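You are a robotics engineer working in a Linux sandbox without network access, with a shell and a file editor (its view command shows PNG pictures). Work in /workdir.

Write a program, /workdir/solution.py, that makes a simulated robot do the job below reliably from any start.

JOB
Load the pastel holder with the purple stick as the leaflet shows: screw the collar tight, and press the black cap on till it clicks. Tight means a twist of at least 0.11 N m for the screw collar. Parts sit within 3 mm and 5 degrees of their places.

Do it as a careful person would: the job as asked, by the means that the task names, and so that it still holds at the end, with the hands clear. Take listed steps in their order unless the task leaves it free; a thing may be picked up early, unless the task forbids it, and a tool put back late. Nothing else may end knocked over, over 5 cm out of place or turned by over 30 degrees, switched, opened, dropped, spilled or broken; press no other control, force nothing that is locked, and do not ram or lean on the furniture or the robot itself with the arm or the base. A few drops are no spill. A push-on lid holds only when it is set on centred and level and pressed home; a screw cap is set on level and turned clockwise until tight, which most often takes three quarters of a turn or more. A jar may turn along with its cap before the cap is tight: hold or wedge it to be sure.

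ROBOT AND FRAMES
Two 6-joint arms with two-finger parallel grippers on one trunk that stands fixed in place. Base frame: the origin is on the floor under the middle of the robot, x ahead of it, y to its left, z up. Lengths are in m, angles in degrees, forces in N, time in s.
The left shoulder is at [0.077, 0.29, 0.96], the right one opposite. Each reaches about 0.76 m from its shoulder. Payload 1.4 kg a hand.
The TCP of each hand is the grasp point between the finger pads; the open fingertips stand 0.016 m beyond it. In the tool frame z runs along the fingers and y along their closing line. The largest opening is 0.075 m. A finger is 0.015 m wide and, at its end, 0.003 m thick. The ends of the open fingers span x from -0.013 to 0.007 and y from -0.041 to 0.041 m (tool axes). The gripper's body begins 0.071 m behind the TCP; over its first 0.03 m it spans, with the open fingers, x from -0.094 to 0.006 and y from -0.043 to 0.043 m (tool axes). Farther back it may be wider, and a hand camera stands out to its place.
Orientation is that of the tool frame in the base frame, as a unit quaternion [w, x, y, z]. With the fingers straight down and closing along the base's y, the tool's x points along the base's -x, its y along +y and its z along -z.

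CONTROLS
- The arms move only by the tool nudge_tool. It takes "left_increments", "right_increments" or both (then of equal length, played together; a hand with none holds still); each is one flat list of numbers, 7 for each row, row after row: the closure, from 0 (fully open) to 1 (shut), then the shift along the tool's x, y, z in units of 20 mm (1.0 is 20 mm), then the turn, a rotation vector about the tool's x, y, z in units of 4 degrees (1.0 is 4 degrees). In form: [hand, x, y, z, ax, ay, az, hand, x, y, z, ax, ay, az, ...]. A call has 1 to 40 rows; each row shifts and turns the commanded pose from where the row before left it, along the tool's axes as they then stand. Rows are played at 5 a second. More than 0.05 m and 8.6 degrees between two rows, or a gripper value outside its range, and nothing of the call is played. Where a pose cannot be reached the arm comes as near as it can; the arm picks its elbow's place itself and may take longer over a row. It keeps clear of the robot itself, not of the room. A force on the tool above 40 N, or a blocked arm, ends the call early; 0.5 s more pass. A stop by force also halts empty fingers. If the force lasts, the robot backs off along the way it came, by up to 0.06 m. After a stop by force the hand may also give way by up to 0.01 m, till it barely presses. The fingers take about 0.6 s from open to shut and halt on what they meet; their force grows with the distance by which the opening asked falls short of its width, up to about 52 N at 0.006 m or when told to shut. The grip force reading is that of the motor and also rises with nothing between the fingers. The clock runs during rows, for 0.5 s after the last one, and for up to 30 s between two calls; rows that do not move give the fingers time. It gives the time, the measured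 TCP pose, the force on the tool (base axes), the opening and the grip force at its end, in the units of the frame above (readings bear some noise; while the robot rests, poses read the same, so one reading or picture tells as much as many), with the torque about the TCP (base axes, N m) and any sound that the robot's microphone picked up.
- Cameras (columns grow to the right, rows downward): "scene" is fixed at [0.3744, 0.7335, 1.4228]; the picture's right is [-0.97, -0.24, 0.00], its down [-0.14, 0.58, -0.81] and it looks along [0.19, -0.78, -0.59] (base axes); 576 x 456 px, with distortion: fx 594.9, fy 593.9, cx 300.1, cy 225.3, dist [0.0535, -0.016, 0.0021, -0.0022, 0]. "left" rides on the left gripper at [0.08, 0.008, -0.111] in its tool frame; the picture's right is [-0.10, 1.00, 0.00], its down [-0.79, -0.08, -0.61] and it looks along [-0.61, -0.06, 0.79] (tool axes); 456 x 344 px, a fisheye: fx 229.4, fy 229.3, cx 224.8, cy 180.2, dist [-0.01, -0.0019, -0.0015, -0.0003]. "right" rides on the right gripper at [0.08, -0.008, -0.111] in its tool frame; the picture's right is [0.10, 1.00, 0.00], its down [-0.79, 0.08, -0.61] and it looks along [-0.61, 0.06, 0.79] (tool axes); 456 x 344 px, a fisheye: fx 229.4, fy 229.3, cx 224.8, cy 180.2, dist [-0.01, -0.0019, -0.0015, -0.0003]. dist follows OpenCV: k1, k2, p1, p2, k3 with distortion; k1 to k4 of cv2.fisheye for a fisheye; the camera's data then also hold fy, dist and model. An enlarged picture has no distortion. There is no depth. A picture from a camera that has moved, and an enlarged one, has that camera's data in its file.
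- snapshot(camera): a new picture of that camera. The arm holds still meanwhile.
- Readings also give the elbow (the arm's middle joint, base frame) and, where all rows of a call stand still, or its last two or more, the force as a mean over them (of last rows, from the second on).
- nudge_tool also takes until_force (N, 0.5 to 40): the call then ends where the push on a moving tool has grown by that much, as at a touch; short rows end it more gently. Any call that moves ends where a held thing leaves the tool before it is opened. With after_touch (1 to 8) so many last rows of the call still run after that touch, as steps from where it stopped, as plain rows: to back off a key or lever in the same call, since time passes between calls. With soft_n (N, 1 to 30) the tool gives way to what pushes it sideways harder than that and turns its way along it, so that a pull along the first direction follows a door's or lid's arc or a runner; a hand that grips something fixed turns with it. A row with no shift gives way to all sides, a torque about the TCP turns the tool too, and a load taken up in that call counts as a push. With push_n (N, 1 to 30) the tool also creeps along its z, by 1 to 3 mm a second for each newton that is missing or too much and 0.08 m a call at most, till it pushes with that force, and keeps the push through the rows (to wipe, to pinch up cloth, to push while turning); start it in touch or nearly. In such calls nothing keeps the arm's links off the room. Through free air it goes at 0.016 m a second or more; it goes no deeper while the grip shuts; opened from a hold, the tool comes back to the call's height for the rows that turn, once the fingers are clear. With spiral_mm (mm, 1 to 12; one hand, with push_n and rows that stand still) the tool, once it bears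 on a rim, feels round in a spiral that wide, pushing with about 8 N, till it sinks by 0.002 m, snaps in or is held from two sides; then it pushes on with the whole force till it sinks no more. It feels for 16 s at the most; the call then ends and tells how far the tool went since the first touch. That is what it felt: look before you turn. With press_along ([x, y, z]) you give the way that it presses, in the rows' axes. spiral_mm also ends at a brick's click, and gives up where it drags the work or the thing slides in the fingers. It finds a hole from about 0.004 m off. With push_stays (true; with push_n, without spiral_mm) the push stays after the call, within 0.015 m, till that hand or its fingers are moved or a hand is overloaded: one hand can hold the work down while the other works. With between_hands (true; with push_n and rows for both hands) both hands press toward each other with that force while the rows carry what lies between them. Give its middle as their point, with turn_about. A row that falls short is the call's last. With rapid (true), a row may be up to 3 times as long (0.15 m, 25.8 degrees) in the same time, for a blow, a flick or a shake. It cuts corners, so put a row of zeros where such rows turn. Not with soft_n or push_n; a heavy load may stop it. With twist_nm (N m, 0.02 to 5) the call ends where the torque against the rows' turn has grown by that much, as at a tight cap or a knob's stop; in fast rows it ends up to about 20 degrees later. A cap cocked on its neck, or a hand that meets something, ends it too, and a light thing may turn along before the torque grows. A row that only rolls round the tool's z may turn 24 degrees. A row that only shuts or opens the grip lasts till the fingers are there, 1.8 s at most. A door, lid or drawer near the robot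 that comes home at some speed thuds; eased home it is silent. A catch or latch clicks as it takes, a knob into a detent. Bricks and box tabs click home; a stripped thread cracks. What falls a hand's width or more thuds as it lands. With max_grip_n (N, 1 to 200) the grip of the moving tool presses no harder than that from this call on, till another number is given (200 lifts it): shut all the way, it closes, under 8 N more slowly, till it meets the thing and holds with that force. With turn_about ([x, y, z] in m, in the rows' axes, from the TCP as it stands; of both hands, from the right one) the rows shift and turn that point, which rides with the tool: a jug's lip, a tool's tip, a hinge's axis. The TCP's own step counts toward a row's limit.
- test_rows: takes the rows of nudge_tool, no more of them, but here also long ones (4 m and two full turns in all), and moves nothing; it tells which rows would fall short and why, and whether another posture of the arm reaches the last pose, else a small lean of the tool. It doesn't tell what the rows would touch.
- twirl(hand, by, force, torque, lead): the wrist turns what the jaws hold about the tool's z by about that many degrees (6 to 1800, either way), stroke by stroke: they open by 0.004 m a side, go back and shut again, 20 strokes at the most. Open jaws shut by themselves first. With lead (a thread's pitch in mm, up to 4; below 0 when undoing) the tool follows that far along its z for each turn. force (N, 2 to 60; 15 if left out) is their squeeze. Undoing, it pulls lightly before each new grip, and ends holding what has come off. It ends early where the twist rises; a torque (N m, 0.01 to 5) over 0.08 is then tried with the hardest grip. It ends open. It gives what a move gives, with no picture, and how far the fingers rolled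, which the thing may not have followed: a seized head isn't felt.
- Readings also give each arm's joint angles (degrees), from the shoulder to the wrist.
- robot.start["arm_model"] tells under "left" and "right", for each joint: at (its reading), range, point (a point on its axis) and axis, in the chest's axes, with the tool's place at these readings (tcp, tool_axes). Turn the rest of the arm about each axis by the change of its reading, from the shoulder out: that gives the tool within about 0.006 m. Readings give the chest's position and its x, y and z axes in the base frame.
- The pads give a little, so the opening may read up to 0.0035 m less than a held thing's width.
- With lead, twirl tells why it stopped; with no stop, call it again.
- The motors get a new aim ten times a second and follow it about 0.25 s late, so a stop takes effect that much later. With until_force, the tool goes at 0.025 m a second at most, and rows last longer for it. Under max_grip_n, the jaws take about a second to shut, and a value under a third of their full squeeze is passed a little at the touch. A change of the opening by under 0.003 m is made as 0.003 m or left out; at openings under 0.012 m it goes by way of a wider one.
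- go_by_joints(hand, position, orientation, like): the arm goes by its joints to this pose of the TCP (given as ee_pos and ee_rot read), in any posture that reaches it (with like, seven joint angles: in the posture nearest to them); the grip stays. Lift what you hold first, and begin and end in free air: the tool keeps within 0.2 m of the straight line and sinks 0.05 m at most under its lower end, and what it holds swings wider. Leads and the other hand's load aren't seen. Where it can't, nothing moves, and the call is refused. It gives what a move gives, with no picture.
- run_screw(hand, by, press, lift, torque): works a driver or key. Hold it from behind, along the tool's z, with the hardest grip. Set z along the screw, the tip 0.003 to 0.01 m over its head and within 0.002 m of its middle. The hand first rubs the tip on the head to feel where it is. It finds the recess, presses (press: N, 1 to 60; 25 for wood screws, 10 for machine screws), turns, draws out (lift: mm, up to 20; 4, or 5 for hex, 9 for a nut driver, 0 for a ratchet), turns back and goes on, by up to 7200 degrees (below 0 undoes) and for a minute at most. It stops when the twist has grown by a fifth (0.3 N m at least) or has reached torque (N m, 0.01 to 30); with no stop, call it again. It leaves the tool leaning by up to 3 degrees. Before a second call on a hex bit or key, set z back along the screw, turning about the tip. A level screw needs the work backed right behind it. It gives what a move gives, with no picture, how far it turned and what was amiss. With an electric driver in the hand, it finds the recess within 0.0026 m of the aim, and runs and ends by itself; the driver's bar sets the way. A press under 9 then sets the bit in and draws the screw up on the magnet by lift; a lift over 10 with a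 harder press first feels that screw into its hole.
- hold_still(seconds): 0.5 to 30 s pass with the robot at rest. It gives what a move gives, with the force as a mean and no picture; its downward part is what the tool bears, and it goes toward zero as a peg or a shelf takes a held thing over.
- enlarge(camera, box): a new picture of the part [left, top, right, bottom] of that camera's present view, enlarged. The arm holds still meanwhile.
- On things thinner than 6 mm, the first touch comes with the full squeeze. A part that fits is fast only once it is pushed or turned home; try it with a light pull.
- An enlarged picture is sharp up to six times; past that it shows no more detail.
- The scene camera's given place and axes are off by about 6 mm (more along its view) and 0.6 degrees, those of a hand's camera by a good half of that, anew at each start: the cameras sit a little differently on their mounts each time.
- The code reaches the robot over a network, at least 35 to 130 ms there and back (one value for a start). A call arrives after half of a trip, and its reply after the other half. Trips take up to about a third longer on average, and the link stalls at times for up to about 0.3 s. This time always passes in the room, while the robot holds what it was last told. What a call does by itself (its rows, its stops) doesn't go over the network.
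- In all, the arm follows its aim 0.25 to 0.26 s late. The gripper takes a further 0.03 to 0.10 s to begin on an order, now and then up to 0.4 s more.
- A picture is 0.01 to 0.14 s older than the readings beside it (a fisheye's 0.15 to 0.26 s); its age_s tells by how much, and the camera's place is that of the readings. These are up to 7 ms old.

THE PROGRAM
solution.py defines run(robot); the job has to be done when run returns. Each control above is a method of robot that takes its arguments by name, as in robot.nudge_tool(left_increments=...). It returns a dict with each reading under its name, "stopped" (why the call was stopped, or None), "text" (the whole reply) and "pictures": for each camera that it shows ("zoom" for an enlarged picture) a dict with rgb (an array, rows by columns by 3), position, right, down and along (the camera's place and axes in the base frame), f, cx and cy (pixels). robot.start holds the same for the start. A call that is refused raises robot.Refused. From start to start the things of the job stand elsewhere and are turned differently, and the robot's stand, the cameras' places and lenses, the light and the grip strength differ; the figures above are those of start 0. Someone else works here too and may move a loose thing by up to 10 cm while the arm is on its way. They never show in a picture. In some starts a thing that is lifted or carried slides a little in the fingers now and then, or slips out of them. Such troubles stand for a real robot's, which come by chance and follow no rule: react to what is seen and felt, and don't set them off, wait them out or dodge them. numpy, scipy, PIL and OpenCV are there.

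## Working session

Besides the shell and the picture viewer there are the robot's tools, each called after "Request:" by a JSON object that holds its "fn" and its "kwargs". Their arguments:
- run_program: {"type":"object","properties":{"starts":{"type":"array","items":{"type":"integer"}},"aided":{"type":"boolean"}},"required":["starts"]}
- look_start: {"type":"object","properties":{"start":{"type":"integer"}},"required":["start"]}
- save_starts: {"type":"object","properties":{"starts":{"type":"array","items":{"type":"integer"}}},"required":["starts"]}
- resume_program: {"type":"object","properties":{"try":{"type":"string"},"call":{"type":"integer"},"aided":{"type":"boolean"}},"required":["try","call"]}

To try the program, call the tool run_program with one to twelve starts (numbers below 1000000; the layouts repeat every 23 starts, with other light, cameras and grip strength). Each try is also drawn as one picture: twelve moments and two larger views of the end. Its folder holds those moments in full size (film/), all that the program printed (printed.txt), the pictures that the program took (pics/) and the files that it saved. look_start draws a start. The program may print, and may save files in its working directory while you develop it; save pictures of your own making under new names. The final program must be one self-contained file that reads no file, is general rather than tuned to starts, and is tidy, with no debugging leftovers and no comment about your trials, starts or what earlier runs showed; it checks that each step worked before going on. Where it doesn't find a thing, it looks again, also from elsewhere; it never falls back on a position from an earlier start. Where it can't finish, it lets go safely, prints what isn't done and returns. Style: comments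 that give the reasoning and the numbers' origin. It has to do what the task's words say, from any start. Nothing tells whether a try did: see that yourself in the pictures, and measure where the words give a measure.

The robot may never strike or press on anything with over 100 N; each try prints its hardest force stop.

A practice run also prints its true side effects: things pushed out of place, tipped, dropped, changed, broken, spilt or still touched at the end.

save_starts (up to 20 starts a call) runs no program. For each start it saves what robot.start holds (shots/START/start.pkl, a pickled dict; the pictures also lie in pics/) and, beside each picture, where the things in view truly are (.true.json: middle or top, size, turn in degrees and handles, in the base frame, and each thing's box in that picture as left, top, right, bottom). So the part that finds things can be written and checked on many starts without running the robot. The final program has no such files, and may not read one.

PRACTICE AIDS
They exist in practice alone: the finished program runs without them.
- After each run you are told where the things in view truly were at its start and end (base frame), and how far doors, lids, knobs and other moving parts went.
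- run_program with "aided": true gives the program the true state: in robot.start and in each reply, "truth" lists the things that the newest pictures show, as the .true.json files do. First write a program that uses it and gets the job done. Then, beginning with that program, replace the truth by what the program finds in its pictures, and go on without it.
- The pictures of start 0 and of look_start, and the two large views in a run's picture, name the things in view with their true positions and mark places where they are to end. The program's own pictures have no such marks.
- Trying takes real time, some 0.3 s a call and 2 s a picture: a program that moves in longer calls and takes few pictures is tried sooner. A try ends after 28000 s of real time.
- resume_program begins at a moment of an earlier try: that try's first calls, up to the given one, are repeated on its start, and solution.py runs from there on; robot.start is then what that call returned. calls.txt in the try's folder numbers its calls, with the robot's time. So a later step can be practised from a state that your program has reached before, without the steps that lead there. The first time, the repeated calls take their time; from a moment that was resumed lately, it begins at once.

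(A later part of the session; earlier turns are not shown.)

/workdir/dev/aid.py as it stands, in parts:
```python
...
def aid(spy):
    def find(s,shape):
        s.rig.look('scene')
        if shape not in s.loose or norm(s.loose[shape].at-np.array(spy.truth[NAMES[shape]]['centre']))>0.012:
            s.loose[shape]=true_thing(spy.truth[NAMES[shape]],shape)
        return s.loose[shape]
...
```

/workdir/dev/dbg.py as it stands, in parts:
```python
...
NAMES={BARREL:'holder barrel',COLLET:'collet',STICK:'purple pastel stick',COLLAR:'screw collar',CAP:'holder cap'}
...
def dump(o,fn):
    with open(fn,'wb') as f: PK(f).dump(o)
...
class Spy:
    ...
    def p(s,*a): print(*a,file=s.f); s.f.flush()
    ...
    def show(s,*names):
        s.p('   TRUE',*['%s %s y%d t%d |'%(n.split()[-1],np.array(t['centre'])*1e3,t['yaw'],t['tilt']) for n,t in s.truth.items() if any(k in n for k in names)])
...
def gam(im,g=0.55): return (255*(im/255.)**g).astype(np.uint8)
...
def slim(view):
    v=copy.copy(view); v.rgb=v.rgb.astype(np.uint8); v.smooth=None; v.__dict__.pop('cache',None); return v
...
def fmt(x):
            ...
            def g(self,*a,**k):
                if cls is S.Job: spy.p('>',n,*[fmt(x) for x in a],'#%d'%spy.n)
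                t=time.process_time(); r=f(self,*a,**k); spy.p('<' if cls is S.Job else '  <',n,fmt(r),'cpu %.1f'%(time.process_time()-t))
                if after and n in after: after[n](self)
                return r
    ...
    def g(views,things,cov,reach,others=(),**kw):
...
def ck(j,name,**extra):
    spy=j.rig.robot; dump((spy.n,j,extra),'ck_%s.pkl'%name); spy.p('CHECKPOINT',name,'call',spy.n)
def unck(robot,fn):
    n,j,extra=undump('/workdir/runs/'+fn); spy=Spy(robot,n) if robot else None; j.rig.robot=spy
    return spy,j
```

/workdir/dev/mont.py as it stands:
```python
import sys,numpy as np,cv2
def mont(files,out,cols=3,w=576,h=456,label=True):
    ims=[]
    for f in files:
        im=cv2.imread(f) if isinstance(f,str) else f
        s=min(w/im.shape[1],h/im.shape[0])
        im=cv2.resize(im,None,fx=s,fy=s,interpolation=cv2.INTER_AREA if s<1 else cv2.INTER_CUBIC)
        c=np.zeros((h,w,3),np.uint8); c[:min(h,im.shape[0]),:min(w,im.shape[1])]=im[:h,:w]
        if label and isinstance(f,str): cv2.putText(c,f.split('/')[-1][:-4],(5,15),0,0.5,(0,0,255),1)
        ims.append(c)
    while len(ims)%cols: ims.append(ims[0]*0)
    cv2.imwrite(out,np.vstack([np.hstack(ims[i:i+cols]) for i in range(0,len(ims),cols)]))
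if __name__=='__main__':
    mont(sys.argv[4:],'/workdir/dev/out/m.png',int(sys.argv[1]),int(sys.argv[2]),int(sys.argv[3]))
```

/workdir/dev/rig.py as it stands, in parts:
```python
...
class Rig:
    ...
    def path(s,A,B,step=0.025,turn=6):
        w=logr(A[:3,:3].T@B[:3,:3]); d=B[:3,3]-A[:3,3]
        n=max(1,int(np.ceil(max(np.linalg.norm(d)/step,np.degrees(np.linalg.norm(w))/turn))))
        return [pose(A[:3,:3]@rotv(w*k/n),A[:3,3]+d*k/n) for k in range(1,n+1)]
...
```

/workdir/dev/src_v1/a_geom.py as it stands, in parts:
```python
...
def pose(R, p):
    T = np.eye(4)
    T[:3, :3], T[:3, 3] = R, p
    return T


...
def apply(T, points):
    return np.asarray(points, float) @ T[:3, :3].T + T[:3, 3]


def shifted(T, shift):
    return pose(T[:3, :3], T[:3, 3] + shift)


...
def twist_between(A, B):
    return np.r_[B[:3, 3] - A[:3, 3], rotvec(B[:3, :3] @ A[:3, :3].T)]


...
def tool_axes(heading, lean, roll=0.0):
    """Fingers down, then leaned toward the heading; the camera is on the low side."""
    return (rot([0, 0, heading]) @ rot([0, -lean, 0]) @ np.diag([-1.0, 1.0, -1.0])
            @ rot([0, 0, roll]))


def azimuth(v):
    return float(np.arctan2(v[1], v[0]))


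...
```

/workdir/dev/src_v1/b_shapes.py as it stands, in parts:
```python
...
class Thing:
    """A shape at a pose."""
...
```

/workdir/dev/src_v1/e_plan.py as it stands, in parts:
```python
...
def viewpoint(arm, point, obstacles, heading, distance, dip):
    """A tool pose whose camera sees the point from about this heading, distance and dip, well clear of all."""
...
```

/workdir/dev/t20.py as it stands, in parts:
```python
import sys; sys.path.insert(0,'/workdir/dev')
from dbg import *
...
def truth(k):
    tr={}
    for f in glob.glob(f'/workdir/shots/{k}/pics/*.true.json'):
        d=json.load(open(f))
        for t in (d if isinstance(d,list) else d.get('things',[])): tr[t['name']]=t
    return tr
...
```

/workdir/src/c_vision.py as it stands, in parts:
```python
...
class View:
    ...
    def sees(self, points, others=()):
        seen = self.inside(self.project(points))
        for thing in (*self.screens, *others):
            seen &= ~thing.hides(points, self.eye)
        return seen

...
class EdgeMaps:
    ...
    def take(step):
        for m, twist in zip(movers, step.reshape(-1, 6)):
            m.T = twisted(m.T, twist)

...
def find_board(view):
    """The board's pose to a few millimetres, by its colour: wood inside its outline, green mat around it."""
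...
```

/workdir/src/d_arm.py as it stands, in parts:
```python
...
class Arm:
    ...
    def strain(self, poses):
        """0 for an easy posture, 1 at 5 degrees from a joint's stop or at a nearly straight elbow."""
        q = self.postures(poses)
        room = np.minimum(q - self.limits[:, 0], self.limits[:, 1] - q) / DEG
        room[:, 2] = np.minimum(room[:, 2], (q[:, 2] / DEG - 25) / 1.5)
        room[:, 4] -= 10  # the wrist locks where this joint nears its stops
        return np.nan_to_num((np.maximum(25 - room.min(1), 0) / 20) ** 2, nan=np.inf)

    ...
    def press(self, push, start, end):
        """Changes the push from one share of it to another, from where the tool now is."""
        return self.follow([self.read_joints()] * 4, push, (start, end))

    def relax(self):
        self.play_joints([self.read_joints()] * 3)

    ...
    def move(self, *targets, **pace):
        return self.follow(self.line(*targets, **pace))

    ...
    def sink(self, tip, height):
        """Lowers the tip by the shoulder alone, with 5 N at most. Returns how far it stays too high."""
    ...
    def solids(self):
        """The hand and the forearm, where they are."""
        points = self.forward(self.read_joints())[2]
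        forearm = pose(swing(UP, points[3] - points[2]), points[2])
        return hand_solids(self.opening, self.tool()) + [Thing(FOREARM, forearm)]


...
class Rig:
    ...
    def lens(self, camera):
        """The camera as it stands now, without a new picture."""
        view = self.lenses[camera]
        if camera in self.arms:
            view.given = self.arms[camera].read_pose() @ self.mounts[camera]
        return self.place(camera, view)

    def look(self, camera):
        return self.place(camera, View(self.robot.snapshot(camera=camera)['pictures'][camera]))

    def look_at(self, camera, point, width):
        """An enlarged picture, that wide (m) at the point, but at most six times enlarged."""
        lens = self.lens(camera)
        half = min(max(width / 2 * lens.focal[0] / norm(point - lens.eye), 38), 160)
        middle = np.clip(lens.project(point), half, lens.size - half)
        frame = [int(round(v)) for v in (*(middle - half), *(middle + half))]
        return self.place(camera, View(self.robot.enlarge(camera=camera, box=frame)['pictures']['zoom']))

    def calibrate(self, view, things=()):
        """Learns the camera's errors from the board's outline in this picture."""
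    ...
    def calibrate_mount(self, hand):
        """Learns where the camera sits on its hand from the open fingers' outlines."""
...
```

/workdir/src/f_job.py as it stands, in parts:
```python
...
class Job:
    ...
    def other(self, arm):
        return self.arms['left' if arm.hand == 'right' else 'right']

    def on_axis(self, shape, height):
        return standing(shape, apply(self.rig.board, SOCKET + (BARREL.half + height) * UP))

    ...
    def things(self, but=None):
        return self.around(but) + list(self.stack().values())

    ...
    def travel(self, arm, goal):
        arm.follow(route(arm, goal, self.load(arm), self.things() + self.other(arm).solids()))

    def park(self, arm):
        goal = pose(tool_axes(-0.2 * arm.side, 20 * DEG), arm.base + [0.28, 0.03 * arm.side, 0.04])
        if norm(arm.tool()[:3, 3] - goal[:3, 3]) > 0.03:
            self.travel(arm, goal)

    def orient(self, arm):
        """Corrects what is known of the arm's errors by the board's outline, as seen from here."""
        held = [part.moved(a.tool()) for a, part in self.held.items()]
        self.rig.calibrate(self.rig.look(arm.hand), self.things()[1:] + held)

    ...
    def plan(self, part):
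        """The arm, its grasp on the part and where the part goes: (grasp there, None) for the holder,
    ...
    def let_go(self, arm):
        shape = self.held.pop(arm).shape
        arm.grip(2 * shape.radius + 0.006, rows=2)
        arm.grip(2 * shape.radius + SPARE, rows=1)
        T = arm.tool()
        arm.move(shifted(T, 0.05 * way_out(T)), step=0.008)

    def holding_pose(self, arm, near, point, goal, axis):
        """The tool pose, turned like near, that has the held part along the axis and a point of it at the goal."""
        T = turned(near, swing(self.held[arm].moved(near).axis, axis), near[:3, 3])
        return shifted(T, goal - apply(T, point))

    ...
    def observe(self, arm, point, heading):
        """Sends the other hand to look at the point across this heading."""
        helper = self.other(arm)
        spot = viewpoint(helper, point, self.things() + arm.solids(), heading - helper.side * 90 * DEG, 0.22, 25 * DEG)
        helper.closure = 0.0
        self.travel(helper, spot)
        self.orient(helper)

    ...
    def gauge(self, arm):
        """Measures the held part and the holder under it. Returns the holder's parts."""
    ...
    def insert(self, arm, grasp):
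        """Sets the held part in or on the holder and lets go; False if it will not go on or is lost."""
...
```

View /workdir/runs/020_start3/fit010.jpg

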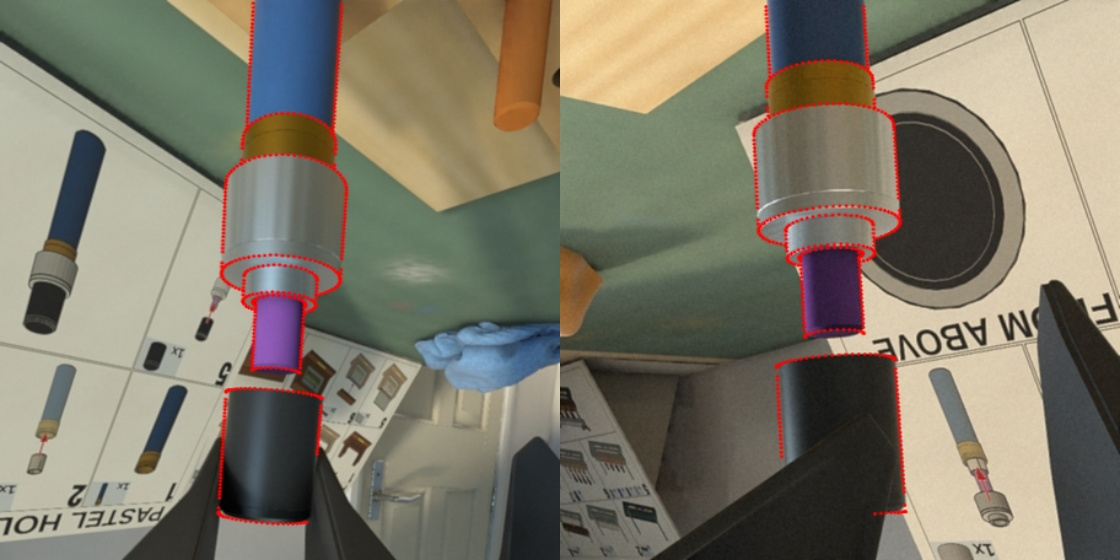

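```bash
cd /workdir
cat > solution.py <<'E'
import sys; sys.path.insert(0,'/workdir/dev')
from aid import *
def run(robot):
    spy,j=unck(robot,'020_start3/ck_tight.pkl'); aid(spy)
    try:
        shape=CAP; part=j.find(CAP); arm,grasp,gg,rest=j.plan(part); j.take(arm,part,grasp)
        near = j.on_axis(shape, SEATS[shape]).T @ gg
        def hover(stack, gap):
            top = max((part.end(1) for part in stack.values()), key=lambda p: p[2])
            return j.holding_pose(arm, near, j.held[arm].end(-1), top + gap * UP, UP)
        stack=j.stack(); j.travel(arm,hover(stack,.03)); arm.move(hover(stack,.012)); j.orient(arm)
        j.observe(arm, stack[COLLAR].end(1), azimuth(near[:3, 2] - near[:3, 0]))
        stack=j.gauge(arm); held=j.held[arm]; tip,mouth=held.end(-1),stack[COLLAR].end(1)
        arm.aim(tip, stack[STICK].end(1), 1.2 * MM); arm.sink(tip, stack[STICK].end(1)[2] - 0.003)
        arm.move(j.holding_pose(arm, near, tip, mouth + 0.006 * UP, UP), step=0.003)
        arm.aim(tip, mouth, 0.4 * MM); ck(j,'aimed'); arm.sink(tip,mouth[2]-.002)
        def see(): 
            v=j.rig.look_at(j.other(arm).hand,mouth,0.07); spy.k+=1; cv2.imwrite('see%03d.jpg'%spy.k,gam(v.rgb[::-1,::-1,::-1])); spy.show('cap','barrel','board')
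        see()
        for f in (4,6,8):
            arm.press((-f*UP,tip),1,1); spy.p(f,j.rig.reply.get('sound'),j.rig.reply['text'][-200:]); see()
        arm.relax(); j.let_go(arm); see(); ck(j,'capon')
    except Exception: spy.p(traceback.format_exc())
E
```

```text
(no output)
```

Request:
{"fn": "resume_program", "kwargs": {"try": "020_start3", "call": 213, "aided": true}}

```text
start 3: the program ran to its end; ended at 499 s after 46 calls; force stops 0; side effects: none; picture: runs/021_start3/film.png
truly, at the start (base frame, m): collet middle [0.475, -0.028, 0.762], turned -131.0 degrees; purple pastel stick middle [0.391, 0.175, 0.775], turned 81.0 degrees; screw collar middle [0.483, -0.09, 0.763], turned 124.0 degrees; holder cap middle [0.567, -0.114, 0.762], turned -97.0 degrees; orange pastel stick middle [0.487, 0.125, 0.775], turned -90.0 degrees; holder barrel middle [0.517, 0.05, 0.8], turned -90.0 degrees; loading board middle [0.487, 0.05, 0.76], turned -90.0 degrees; teal pastel stick middle [0.487, 0.225, 0.775], turned -90.0 degrees
truly, at the end (base frame, m): purple pastel stick middle [0.517, 0.05, 0.867], turned -165.0 degrees; screw collar middle [0.517, 0.05, 0.861], turned -99.0 degrees; holder cap middle [0.517, 0.05, 0.888], turned -153.0 degrees; holder barrel middle [0.517, 0.05, 0.8], turned 39.0 degrees; orange pastel stick middle [0.488, 0.125, 0.775], turned -90.0 degrees; teal pastel stick middle [0.488, 0.225, 0.775], turned -90.0 degrees; loading board middle [0.488, 0.05, 0.76], turned -90.0 degrees; holder leaflet middle [0.772, 0.026, 0.873], turned -98.0 degrees
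```

```bash
cd /workdir; sed -n '/CHECKPOINT aimed/,$p' runs/021_start3/log.txt | cut -c1-260; python dev/mont.py 5 380 380 runs/021_start3/see*.jpg
```

```text
CHECKPOINT aimed call 245
   #246 t486 r [511.8  55.1 908.4] F [-3.  -1.6  0.5] M [0.0, -0.01, -0.03] op 27/16  
   #247 t487 r [511.8  55.2 909. ] F [-1.6 -1.6 -0. ] M [0.0, 0.01, -0.04] op 27/16  
  < sink -0.0027 cpu 0.0
   TRUE cap [516.  50. 890.] y-153 t2 | barrel [517.  50. 801.] y39 t0 | board [488.  50. 760.] y-90 t0 |
   #249 t489 r [510.1  54.3 906.1] F [-1.1 -0.8  2.6] M [0.1, -0.06, 0.03] op 27/16  
4 None right_elbow: [0.1913, -0.199, 1.181]
right joints allow a turn about the tool's z of: [120.0, -120.0]
chest position: [-0.0, -0.0, 0.96]
chest axes: [[1.0, 0.0, 0.0], [0.0, 1.0, 0.0], [0.0, 0.0, 1.0]]
   TRUE cap [516.  50. 889.] y-153 t2 | barrel [516.  50. 801.] y39 t1 | board [488.  50. 760.] y-90 t0 |
   #251 t491 r [509.5  54.2 904.9] F [-0.4 -0.4  4.7] M [0.04, -0.09, -0.01] op 27/16  
6 None : [0.1912, -0.199, 1.1801]
right joints allow a turn about the tool's z of: [120.0, -120.0]
chest position: [-0.0001, -0.0, 0.96]
chest axes: [[1.0, 0.0, 0.0001], [0.0, 1.0, 0.0], [-0.0001, 0.0, 1.0]]
   TRUE cap [516.  49. 888.] y-153 t2 | barrel [516.  50. 801.] y39 t1 | board [488.  50. 760.] y-90 t0 |
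   #253 t492 r [509.1  53.7 903.7] F [-0.7 -0.3  6.8] M [0.04, -0.1, 0.0] op 27/16  
8 None : [0.1912, -0.199, 1.1801]
right joints allow a turn about the tool's z of: [120.0, -120.0]
chest position: [-0.0001, -0.0, 0.96]
chest axes: [[1.0, 0.0, 0.0001], [0.0, 1.0, 0.0], [-0.0001, 0.0, 1.0]]
   TRUE cap [516.  49. 888.] y-153 t2 | barrel [516.  49. 801.] y39 t1 | board [488.  50. 760.] y-90 t0 |
   #255 t494 r [511.1  54.2 907.7] F [-2.3 -1.6 -0.2] M [0.01, -0.02, 0.04] op 27/16  
   #256 t495 r [510.4  54.2 907.1] F [-2.1 -1.6 -0.1] M [0.0, -0.03, 0.0] op 34/0  
   #257 t496 r [510.8  53.7 907. ] F [-1.8 -1.2 -0.3] M [0.01, -0.02, -0.06] op 46/0  
   #258 t499 r [501.5  40.  955.4] F [0.4 0.  1. ] M [-0.03, 0.01, -0.02] op 46/0  
   TRUE cap [517.  50. 888.] y-153 t0 | barrel [517.  50. 800.] y39 t0 | board [488.  50. 760.] y-90 t0 |
CHECKPOINT capon call 259
```

View /workdir/dev/out/m.png

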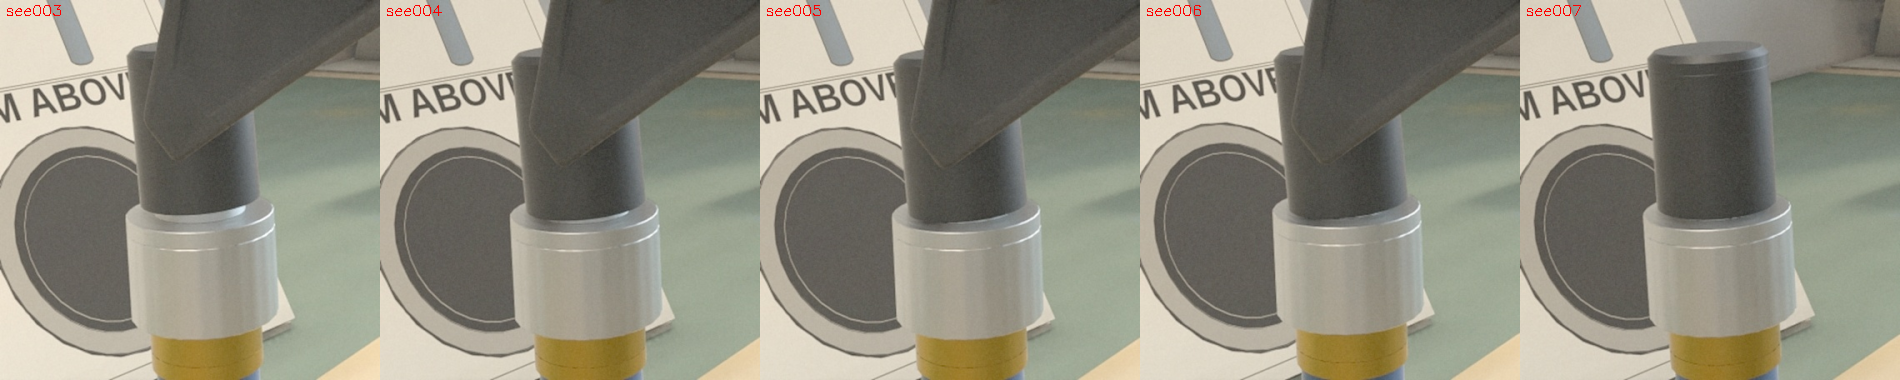

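```bash
cd /workdir; tail -4 runs/021_start3/calls.txt | cut -c1-200; head -3 runs/021_start3/calls.txt | cut -c1-200; sed -n '/FIT 2/,/CHECKPOINT aimed/p' runs/021_start3/log.txt | cut -c1-200
cat > solution.py <<'E'
import sys; sys.path.insert(0,'/workdir/dev')
from aid import *
def run(robot):
    spy,j=unck(robot,'021_start3/ck_capon.pkl'); aid(spy)
    try:
        j.seated[CAP]=SEATS[CAP]
        arm=j.arms['left']; j.park(arm); j.park(j.arms['right'])
        top=j.stack()[CAP].end(1); tip=np.array([7,0,16])*MM
        for lean in np.radians(np.arange(0,60,2.5)):
            R=tool_axes(azimuth(top-arm.base),lean); T=pose(R,top-R@tip)
            if arm.strain(shifted(T,.03*UP)[None])[0]<1: break
        spy.p('lean',lean/DEG)
        arm.closure=1-0.008/OPEN
        j.travel(arm,shifted(T,.03*UP)); j.orient(arm); j.observe(arm,top,azimuth(top-arm.base))
        arm.move(shifted(T,.008*UP)); arm.aim(tip,top,1*MM); arm.sink(tip,top[2])
        def see(): 
            v=j.rig.look_at(j.other(arm).hand,top-.02*UP,0.07); spy.k+=1; cv2.imwrite('see%03d.jpg'%spy.k,gam(v.rgb[::-1,::-1,::-1])); spy.show('cap','barrel','board')
        see(); ck(j,'touch')
        for f in (4,7,10,13,16,19,22,26,30):
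            arm.press((-f*UP,tip),1,1); spy.p(f,[l for l in j.rig.reply['text'].split('\n') if 'lick' in l or 'ound' in l]); see()
            if j.rig.reply['stopped']: break
        arm.relax(); arm.move(shifted(T,.03*UP)); see()
    except Exception: spy.p(traceback.format_exc())
E
```

```text
256 495.4 s nudge_tool
257 496.4 s nudge_tool
258 499.0 s nudge_tool
259 499.0 s enlarge
1 0.1 s enlarge
2 2.3 s nudge_tool
3 2.3 s snapshot
  FIT 2 [62.9 78.4  0.  80.  66. ]
        cap[510.9  43.9 917.7][ 2.3  2.1 99.9] true [513.  42. 917.] 2
        barrel[515.6  51.7 800.9][ -0.2   0.9 100. ] true [517.  50. 800.] 0
        collet[515.5  52.2 851.4][ -0.4   0.7 100. ] true [517.  50. 851.] 0
        stick[515.3  52.3 867.7][ -1.2   0.5 100. ] true [517.  50. 867.] 0
        collar[515.6  52.3 861.1][ -0.8   0.3 100. ] true [517.  50. 861.] 0
   #237 t471 r [512.3  54.3 945.6] F [-1.3 -1.1 -0.3] M [-0.01, -0.04, 0.08] op 27/16  
   #238 t472 r [512.4  54.3 945.7] F [-1.3 -1.2 -0.4] M [0.01, -0.02, -0.03] op 27/17  
  < aim 0.0011 cpu 0.0
   #239 t475 r [512.2  53.2 926.1] F [-3.  -2.2  0. ] M [0.03, -0.05, 0.01] op 27/16  
   #240 t476 r [512.5  53.1 926.6] F [-1.9 -1.4 -0.2] M [0.04, -0.03, 0.01] op 27/16  
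  < sink -0.0026 cpu 0.0
   #241 t478 r [512.6  55.  918.7] F [-0.3  0.4  0.3] M [-0.02, 0.01, 0.04] op 27/16  
   #242 t480 r [512.6  55.1 918.8] F [-1.2 -0.9 -0.3] M [-0.01, 0.05, 0.0] op 27/16  
   #243 t481 r [513.   54.7 918.8] F [-2.  -1.2 -0.5] M [0.03, -0.01, 0.03] op 27/17  
   #244 t483 r [512.6  55.5 919. ] F [-0.7 -0.7 -0.2] M [0.02, 0.04, 0.04] op 27/16  
   #245 t484 r [512.5  55.5 918.8] F [-1.8 -1.3 -0.3] M [0.03, -0.02, -0.01] op 27/16  
  < aim 0.0005 cpu 0.0
CHECKPOINT aimed call 245
```

Request:
{"fn": "resume_program", "kwargs": {"try": "021_start3", "call": 259, "aided": true}}

```text
start 3: the program ran to its end; ended at 542 s after 35 calls; force stops 0; side effects: none; picture: runs/022_start3/film.png
truly, at the start (base frame, m): collet middle [0.475, -0.028, 0.762], turned -131.0 degrees; purple pastel stick middle [0.391, 0.175, 0.775], turned 81.0 degrees; screw collar middle [0.483, -0.09, 0.763], turned 124.0 degrees; holder cap middle [0.567, -0.114, 0.762], turned -97.0 degrees; orange pastel stick middle [0.487, 0.125, 0.775], turned -90.0 degrees; holder barrel middle [0.517, 0.05, 0.8], turned -90.0 degrees; loading board middle [0.487, 0.05, 0.76], turned -90.0 degrees; teal pastel stick middle [0.487, 0.225, 0.775], turned -90.0 degrees
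truly, at the end (base frame, m): screw collar middle [0.517, 0.05, 0.861], turned -99.0 degrees; holder cap middle [0.517, 0.05, 0.887], turned -153.0 degrees; holder barrel middle [0.517, 0.05, 0.8], turned 39.0 degrees; orange pastel stick middle [0.488, 0.125, 0.775], turned -90.0 degrees; loading board middle [0.488, 0.05, 0.76], turned -90.0 degrees; teal pastel stick middle [0.488, 0.225, 0.775], turned -90.0 degrees; holder leaflet middle [0.772, 0.026, 0.873], turned -98.0 degrees
```

```bash
cd /workdir; cat runs/022_start3/log.txt | cut -c1-260; python dev/mont.py 6 310 310 runs/022_start3/see*.jpg
```

```text
   #260 t502 l [342.  325.6 960.4] F [-1.3 -0.6  0.3] M [0.02, -0.02, -0.02] op 75/0  
   #261 t506 r [ 349.  -336.   964.4] F [-1.1  0.   0.2] M [0.0, -0.01, -0.01] op 46/0  
lean 22.5
   #262 t511 l [519.   49.8 953.9] F [-0.6 -0.3 -0.8] M [-0.02, -0.03, -0.01] op 8/0  
   #264 t514 r [464.5 -33.6 957.3] F [ 0.9 -0.7 -0.2] M [0.01, 0.0, -0.04] op 74/0  
   #266 t516 l [516.2  50.2 926.2] F [-0.2  1.5 -1.1] M [-0.02, 0.01, 0.02] op 8/0  
   #267 t518 l [518.1  51.1 926.5] F [-1.4  0.4 -0.8] M [-0.04, -0.03, -0.03] op 8/0  
   #268 t519 l [517.8  50.9 926.4] F [-2.2  1.5 -1.1] M [0.04, -0.02, 0.05] op 8/0  
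  < aim 0.0006 cpu 0.0
   #269 t520 l [516.7  51.1 923.3] F [-4.3  1.5  0.7] M [0.05, -0.03, -0.02] op 8/0  
   #270 t522 l [516.8  51.1 923.2] F [-2.7  1.8  2. ] M [0.03, 0.01, -0.01] op 8/0  
   #271 t523 l [517.4  50.6 923.1] F [-4.1  1.9  1. ] M [-0.01, 0.04, -0.01] op 8/0  
   #272 t524 l [517.9  50.7 923.8] F [-2.9  2.   0. ] M [0.02, -0.04, 0.01] op 8/0  
  < sink 0.0010 cpu 0.0
   TRUE cap [518.  49. 888.] y-153 t0 | barrel [518.  50. 801.] y39 t0 | board [488.  50. 760.] y-90 t0 |
CHECKPOINT touch call 273
   #274 t526 l [516.5  51.5 923.2] F [-1.6  1.1  2. ] M [0.0, -0.05, 0.01] op 8/0  
4 []
   TRUE cap [518.  49. 888.] y-153 t0 | barrel [517.  50. 800.] y39 t0 | board [488.  50. 760.] y-90 t0 |
   #276 t527 l [515.9  51.5 922.3] F [ 1.7 -0.6  6.8] M [0.03, 0.02, -0.04] op 8/0  
7 []
   TRUE cap [517.  50. 888.] y-153 t0 | barrel [517.  50. 800.] y39 t0 | board [488.  50. 760.] y-90 t0 |
   #278 t529 l [515.2  51.8 920.2] F [-0.9  0.8  8.4] M [0.03, -0.02, 0.01] op 8/0  {'heard': 'snap'}
10 []
   TRUE cap [516.  50. 887.] y-153 t0 | barrel [517.  50. 800.] y39 t0 | board [488.  50. 760.] y-90 t0 |
   #280 t530 l [515.   52.4 919.3] F [-1.6  1.  10.6] M [0.01, 0.01, 0.01] op 8/0  
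13 []
   TRUE cap [516.  50. 887.] y-153 t0 | barrel [517.  50. 800.] y39 t0 | board [488.  50. 760.] y-90 t0 |
   #282 t532 l [515.9  52.  918.7] F [ 2.  -0.8 16.9] M [0.01, 0.01, 0.01] op 8/0  
16 []
   TRUE cap [517.  50. 887.] y-153 t0 | barrel [517.  50. 800.] y39 t0 | board [488.  50. 760.] y-90 t0 |
   #284 t534 l [515.5  52.4 917.7] F [ 1.  -0.5 18.8] M [0.01, -0.03, -0.02] op 8/0  
19 []
   TRUE cap [518.  50. 887.] y-153 t0 | barrel [517.  50. 800.] y39 t0 | board [488.  50. 760.] y-90 t0 |
   #286 t535 l [515.5  52.5 916.6] F [-1.9  1.1 20.4] M [-0.04, -0.06, -0.05] op 8/0  
22 []
   TRUE cap [518.  50. 887.] y-153 t0 | barrel [518.  50. 800.] y39 t0 | board [488.  50. 760.] y-90 t0 |
   #288 t537 l [514.4  53.1 914.3] F [-0.8  0.3 24.5] M [0.02, -0.04, 0.01] op 8/0  
26 []
   TRUE cap [518.  50. 887.] y-153 t0 | barrel [518.  50. 800.] y39 t0 | board [488.  50. 760.] y-90 t0 |
   #290 t539 l [518.1  51.7 921.5] F [ 0.1 -0.2 27.5] M [0.03, 0.0, -0.02] op 8/0 STOP stopped in row 5 (left hand): the arm was blocked (hand on something outside); the commanded pose is now the measured one 
30 []
   TRUE cap [519.  50. 887.] y-153 t1 | barrel [518.  50. 800.] y39 t1 | board [488.  50. 760.] y-90 t0 |
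   #292 t540 l [518.3  51.6 921.9] F [-1.   0.4  4.1] M [0.01, 0.01, -0.02] op 8/0  
   #293 t542 l [515.4  53.1 938.4] F [-2.7  1.2 -1.3] M [0.02, -0.03, 0.01] op 8/0  
   TRUE cap [517.  50. 887.] y-153 t0 | barrel [517.  50. 800.] y39 t0 | board [488.  50. 760.] y-90 t0 |
```

View /workdir/dev/out/m.png

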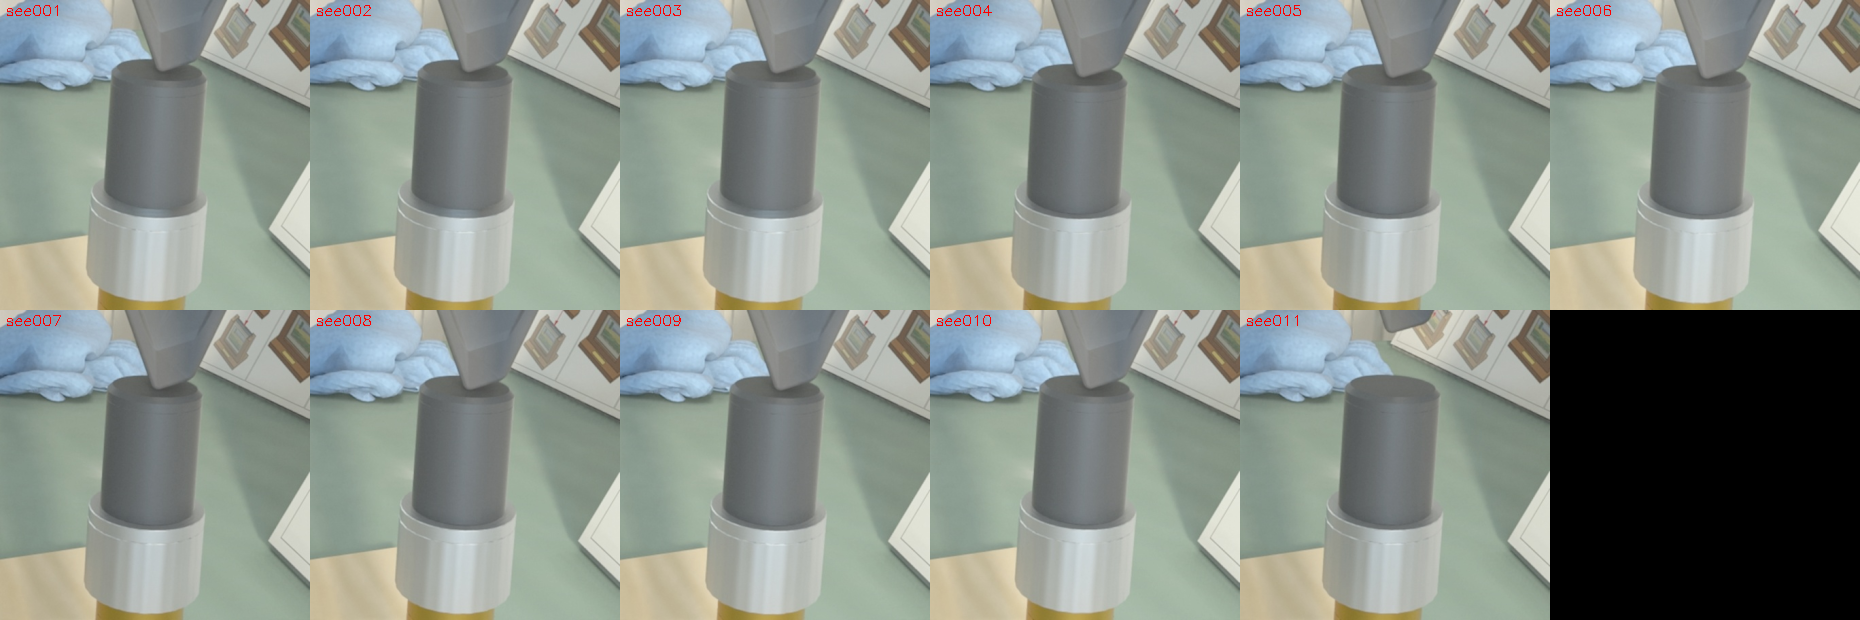

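```bash
cd /workdir
cat > solution.py <<'E'
import sys; sys.path.insert(0,'/workdir/dev')
from aid import *
SURVEY = [((-0.04, 0.12), 0, 0.30, 62), ((0.03, 0.03), -40, 0.30, 45), ((0.04, 0.14), 15, 0.26, 38)]
def run(robot):
    spy=Spy(robot); j=Job(spy); g=j.rig; out=[]
    try:
        score,g.board=find_board(g.lens('scene')); spy.p('board',score,fmt(g.board))
        slab=Thing(box((-200,130),(-400,400),(-8,55)),g.board); f=j.fixtures; j.fixtures=lambda: f()+[slab]
        def zooms(cam,tag,shapes):
            for s in shapes:
                t=spy.truth.get(NAMES[s])
                if not t: continue
                p=np.array(t['centre'])+g.board[:3,3]-np.r_[spy.truth['loading board']['centre'][:2],BOARD_Z]
                if g.lens(cam).sees(p[None])[0]: out.append((tag,s,slim(g.look_at(cam,p,0.085)),dict(spy.truth)))
        first=dict(spy.truth)
        for arm in j.arms.values():
            j.park(j.other(arm)); spy.p('mount',g.calibrate_mount(arm.hand))
            for k,((x,y),heading,distance,dip) in enumerate(SURVEY):
                spot=viewpoint(arm,apply(g.board,[x,y*arm.side,0]),j.things()+j.other(arm).solids(),heading*arm.side*DEG,distance,dip*DEG)
                j.travel(arm,spot); v=g.look(arm.hand); raw=slim(v); T=v.T.copy()
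                n=g.calibrate(v,f()[1:]+list(j.stack().values())); spy.p('cal',n,twist_between(T,v.T)[:3]*1e3,twist_between(T,v.T)[3:]/DEG*10)
                tag=arm.hand[0]+str(k); out.append((tag,'raw',raw,None)); out.append((tag,None,slim(v),dict(spy.truth)))
                zooms(arm.hand,tag,(COLLET,COLLAR,CAP) if arm.side<0 or k==1 else (STICK,) if k==0 else ())
        j.park(arm)
        v=g.look('scene'); raw=slim(v); spy.p('cal',g.calibrate(v,f()[1:]+list(j.stack().values()))); out.append(('s','raw',raw,None)); out.append(('s',None,slim(v),dict(spy.truth)))
        zooms('scene','s',(COLLET,COLLAR,CAP))
        j.fixtures=None; del j.fixtures
        ck(j,'surveyed')
    except Exception: spy.p(traceback.format_exc())
    dump((g.board,out),'survey.pkl')
E
```

```text
(no output)
```

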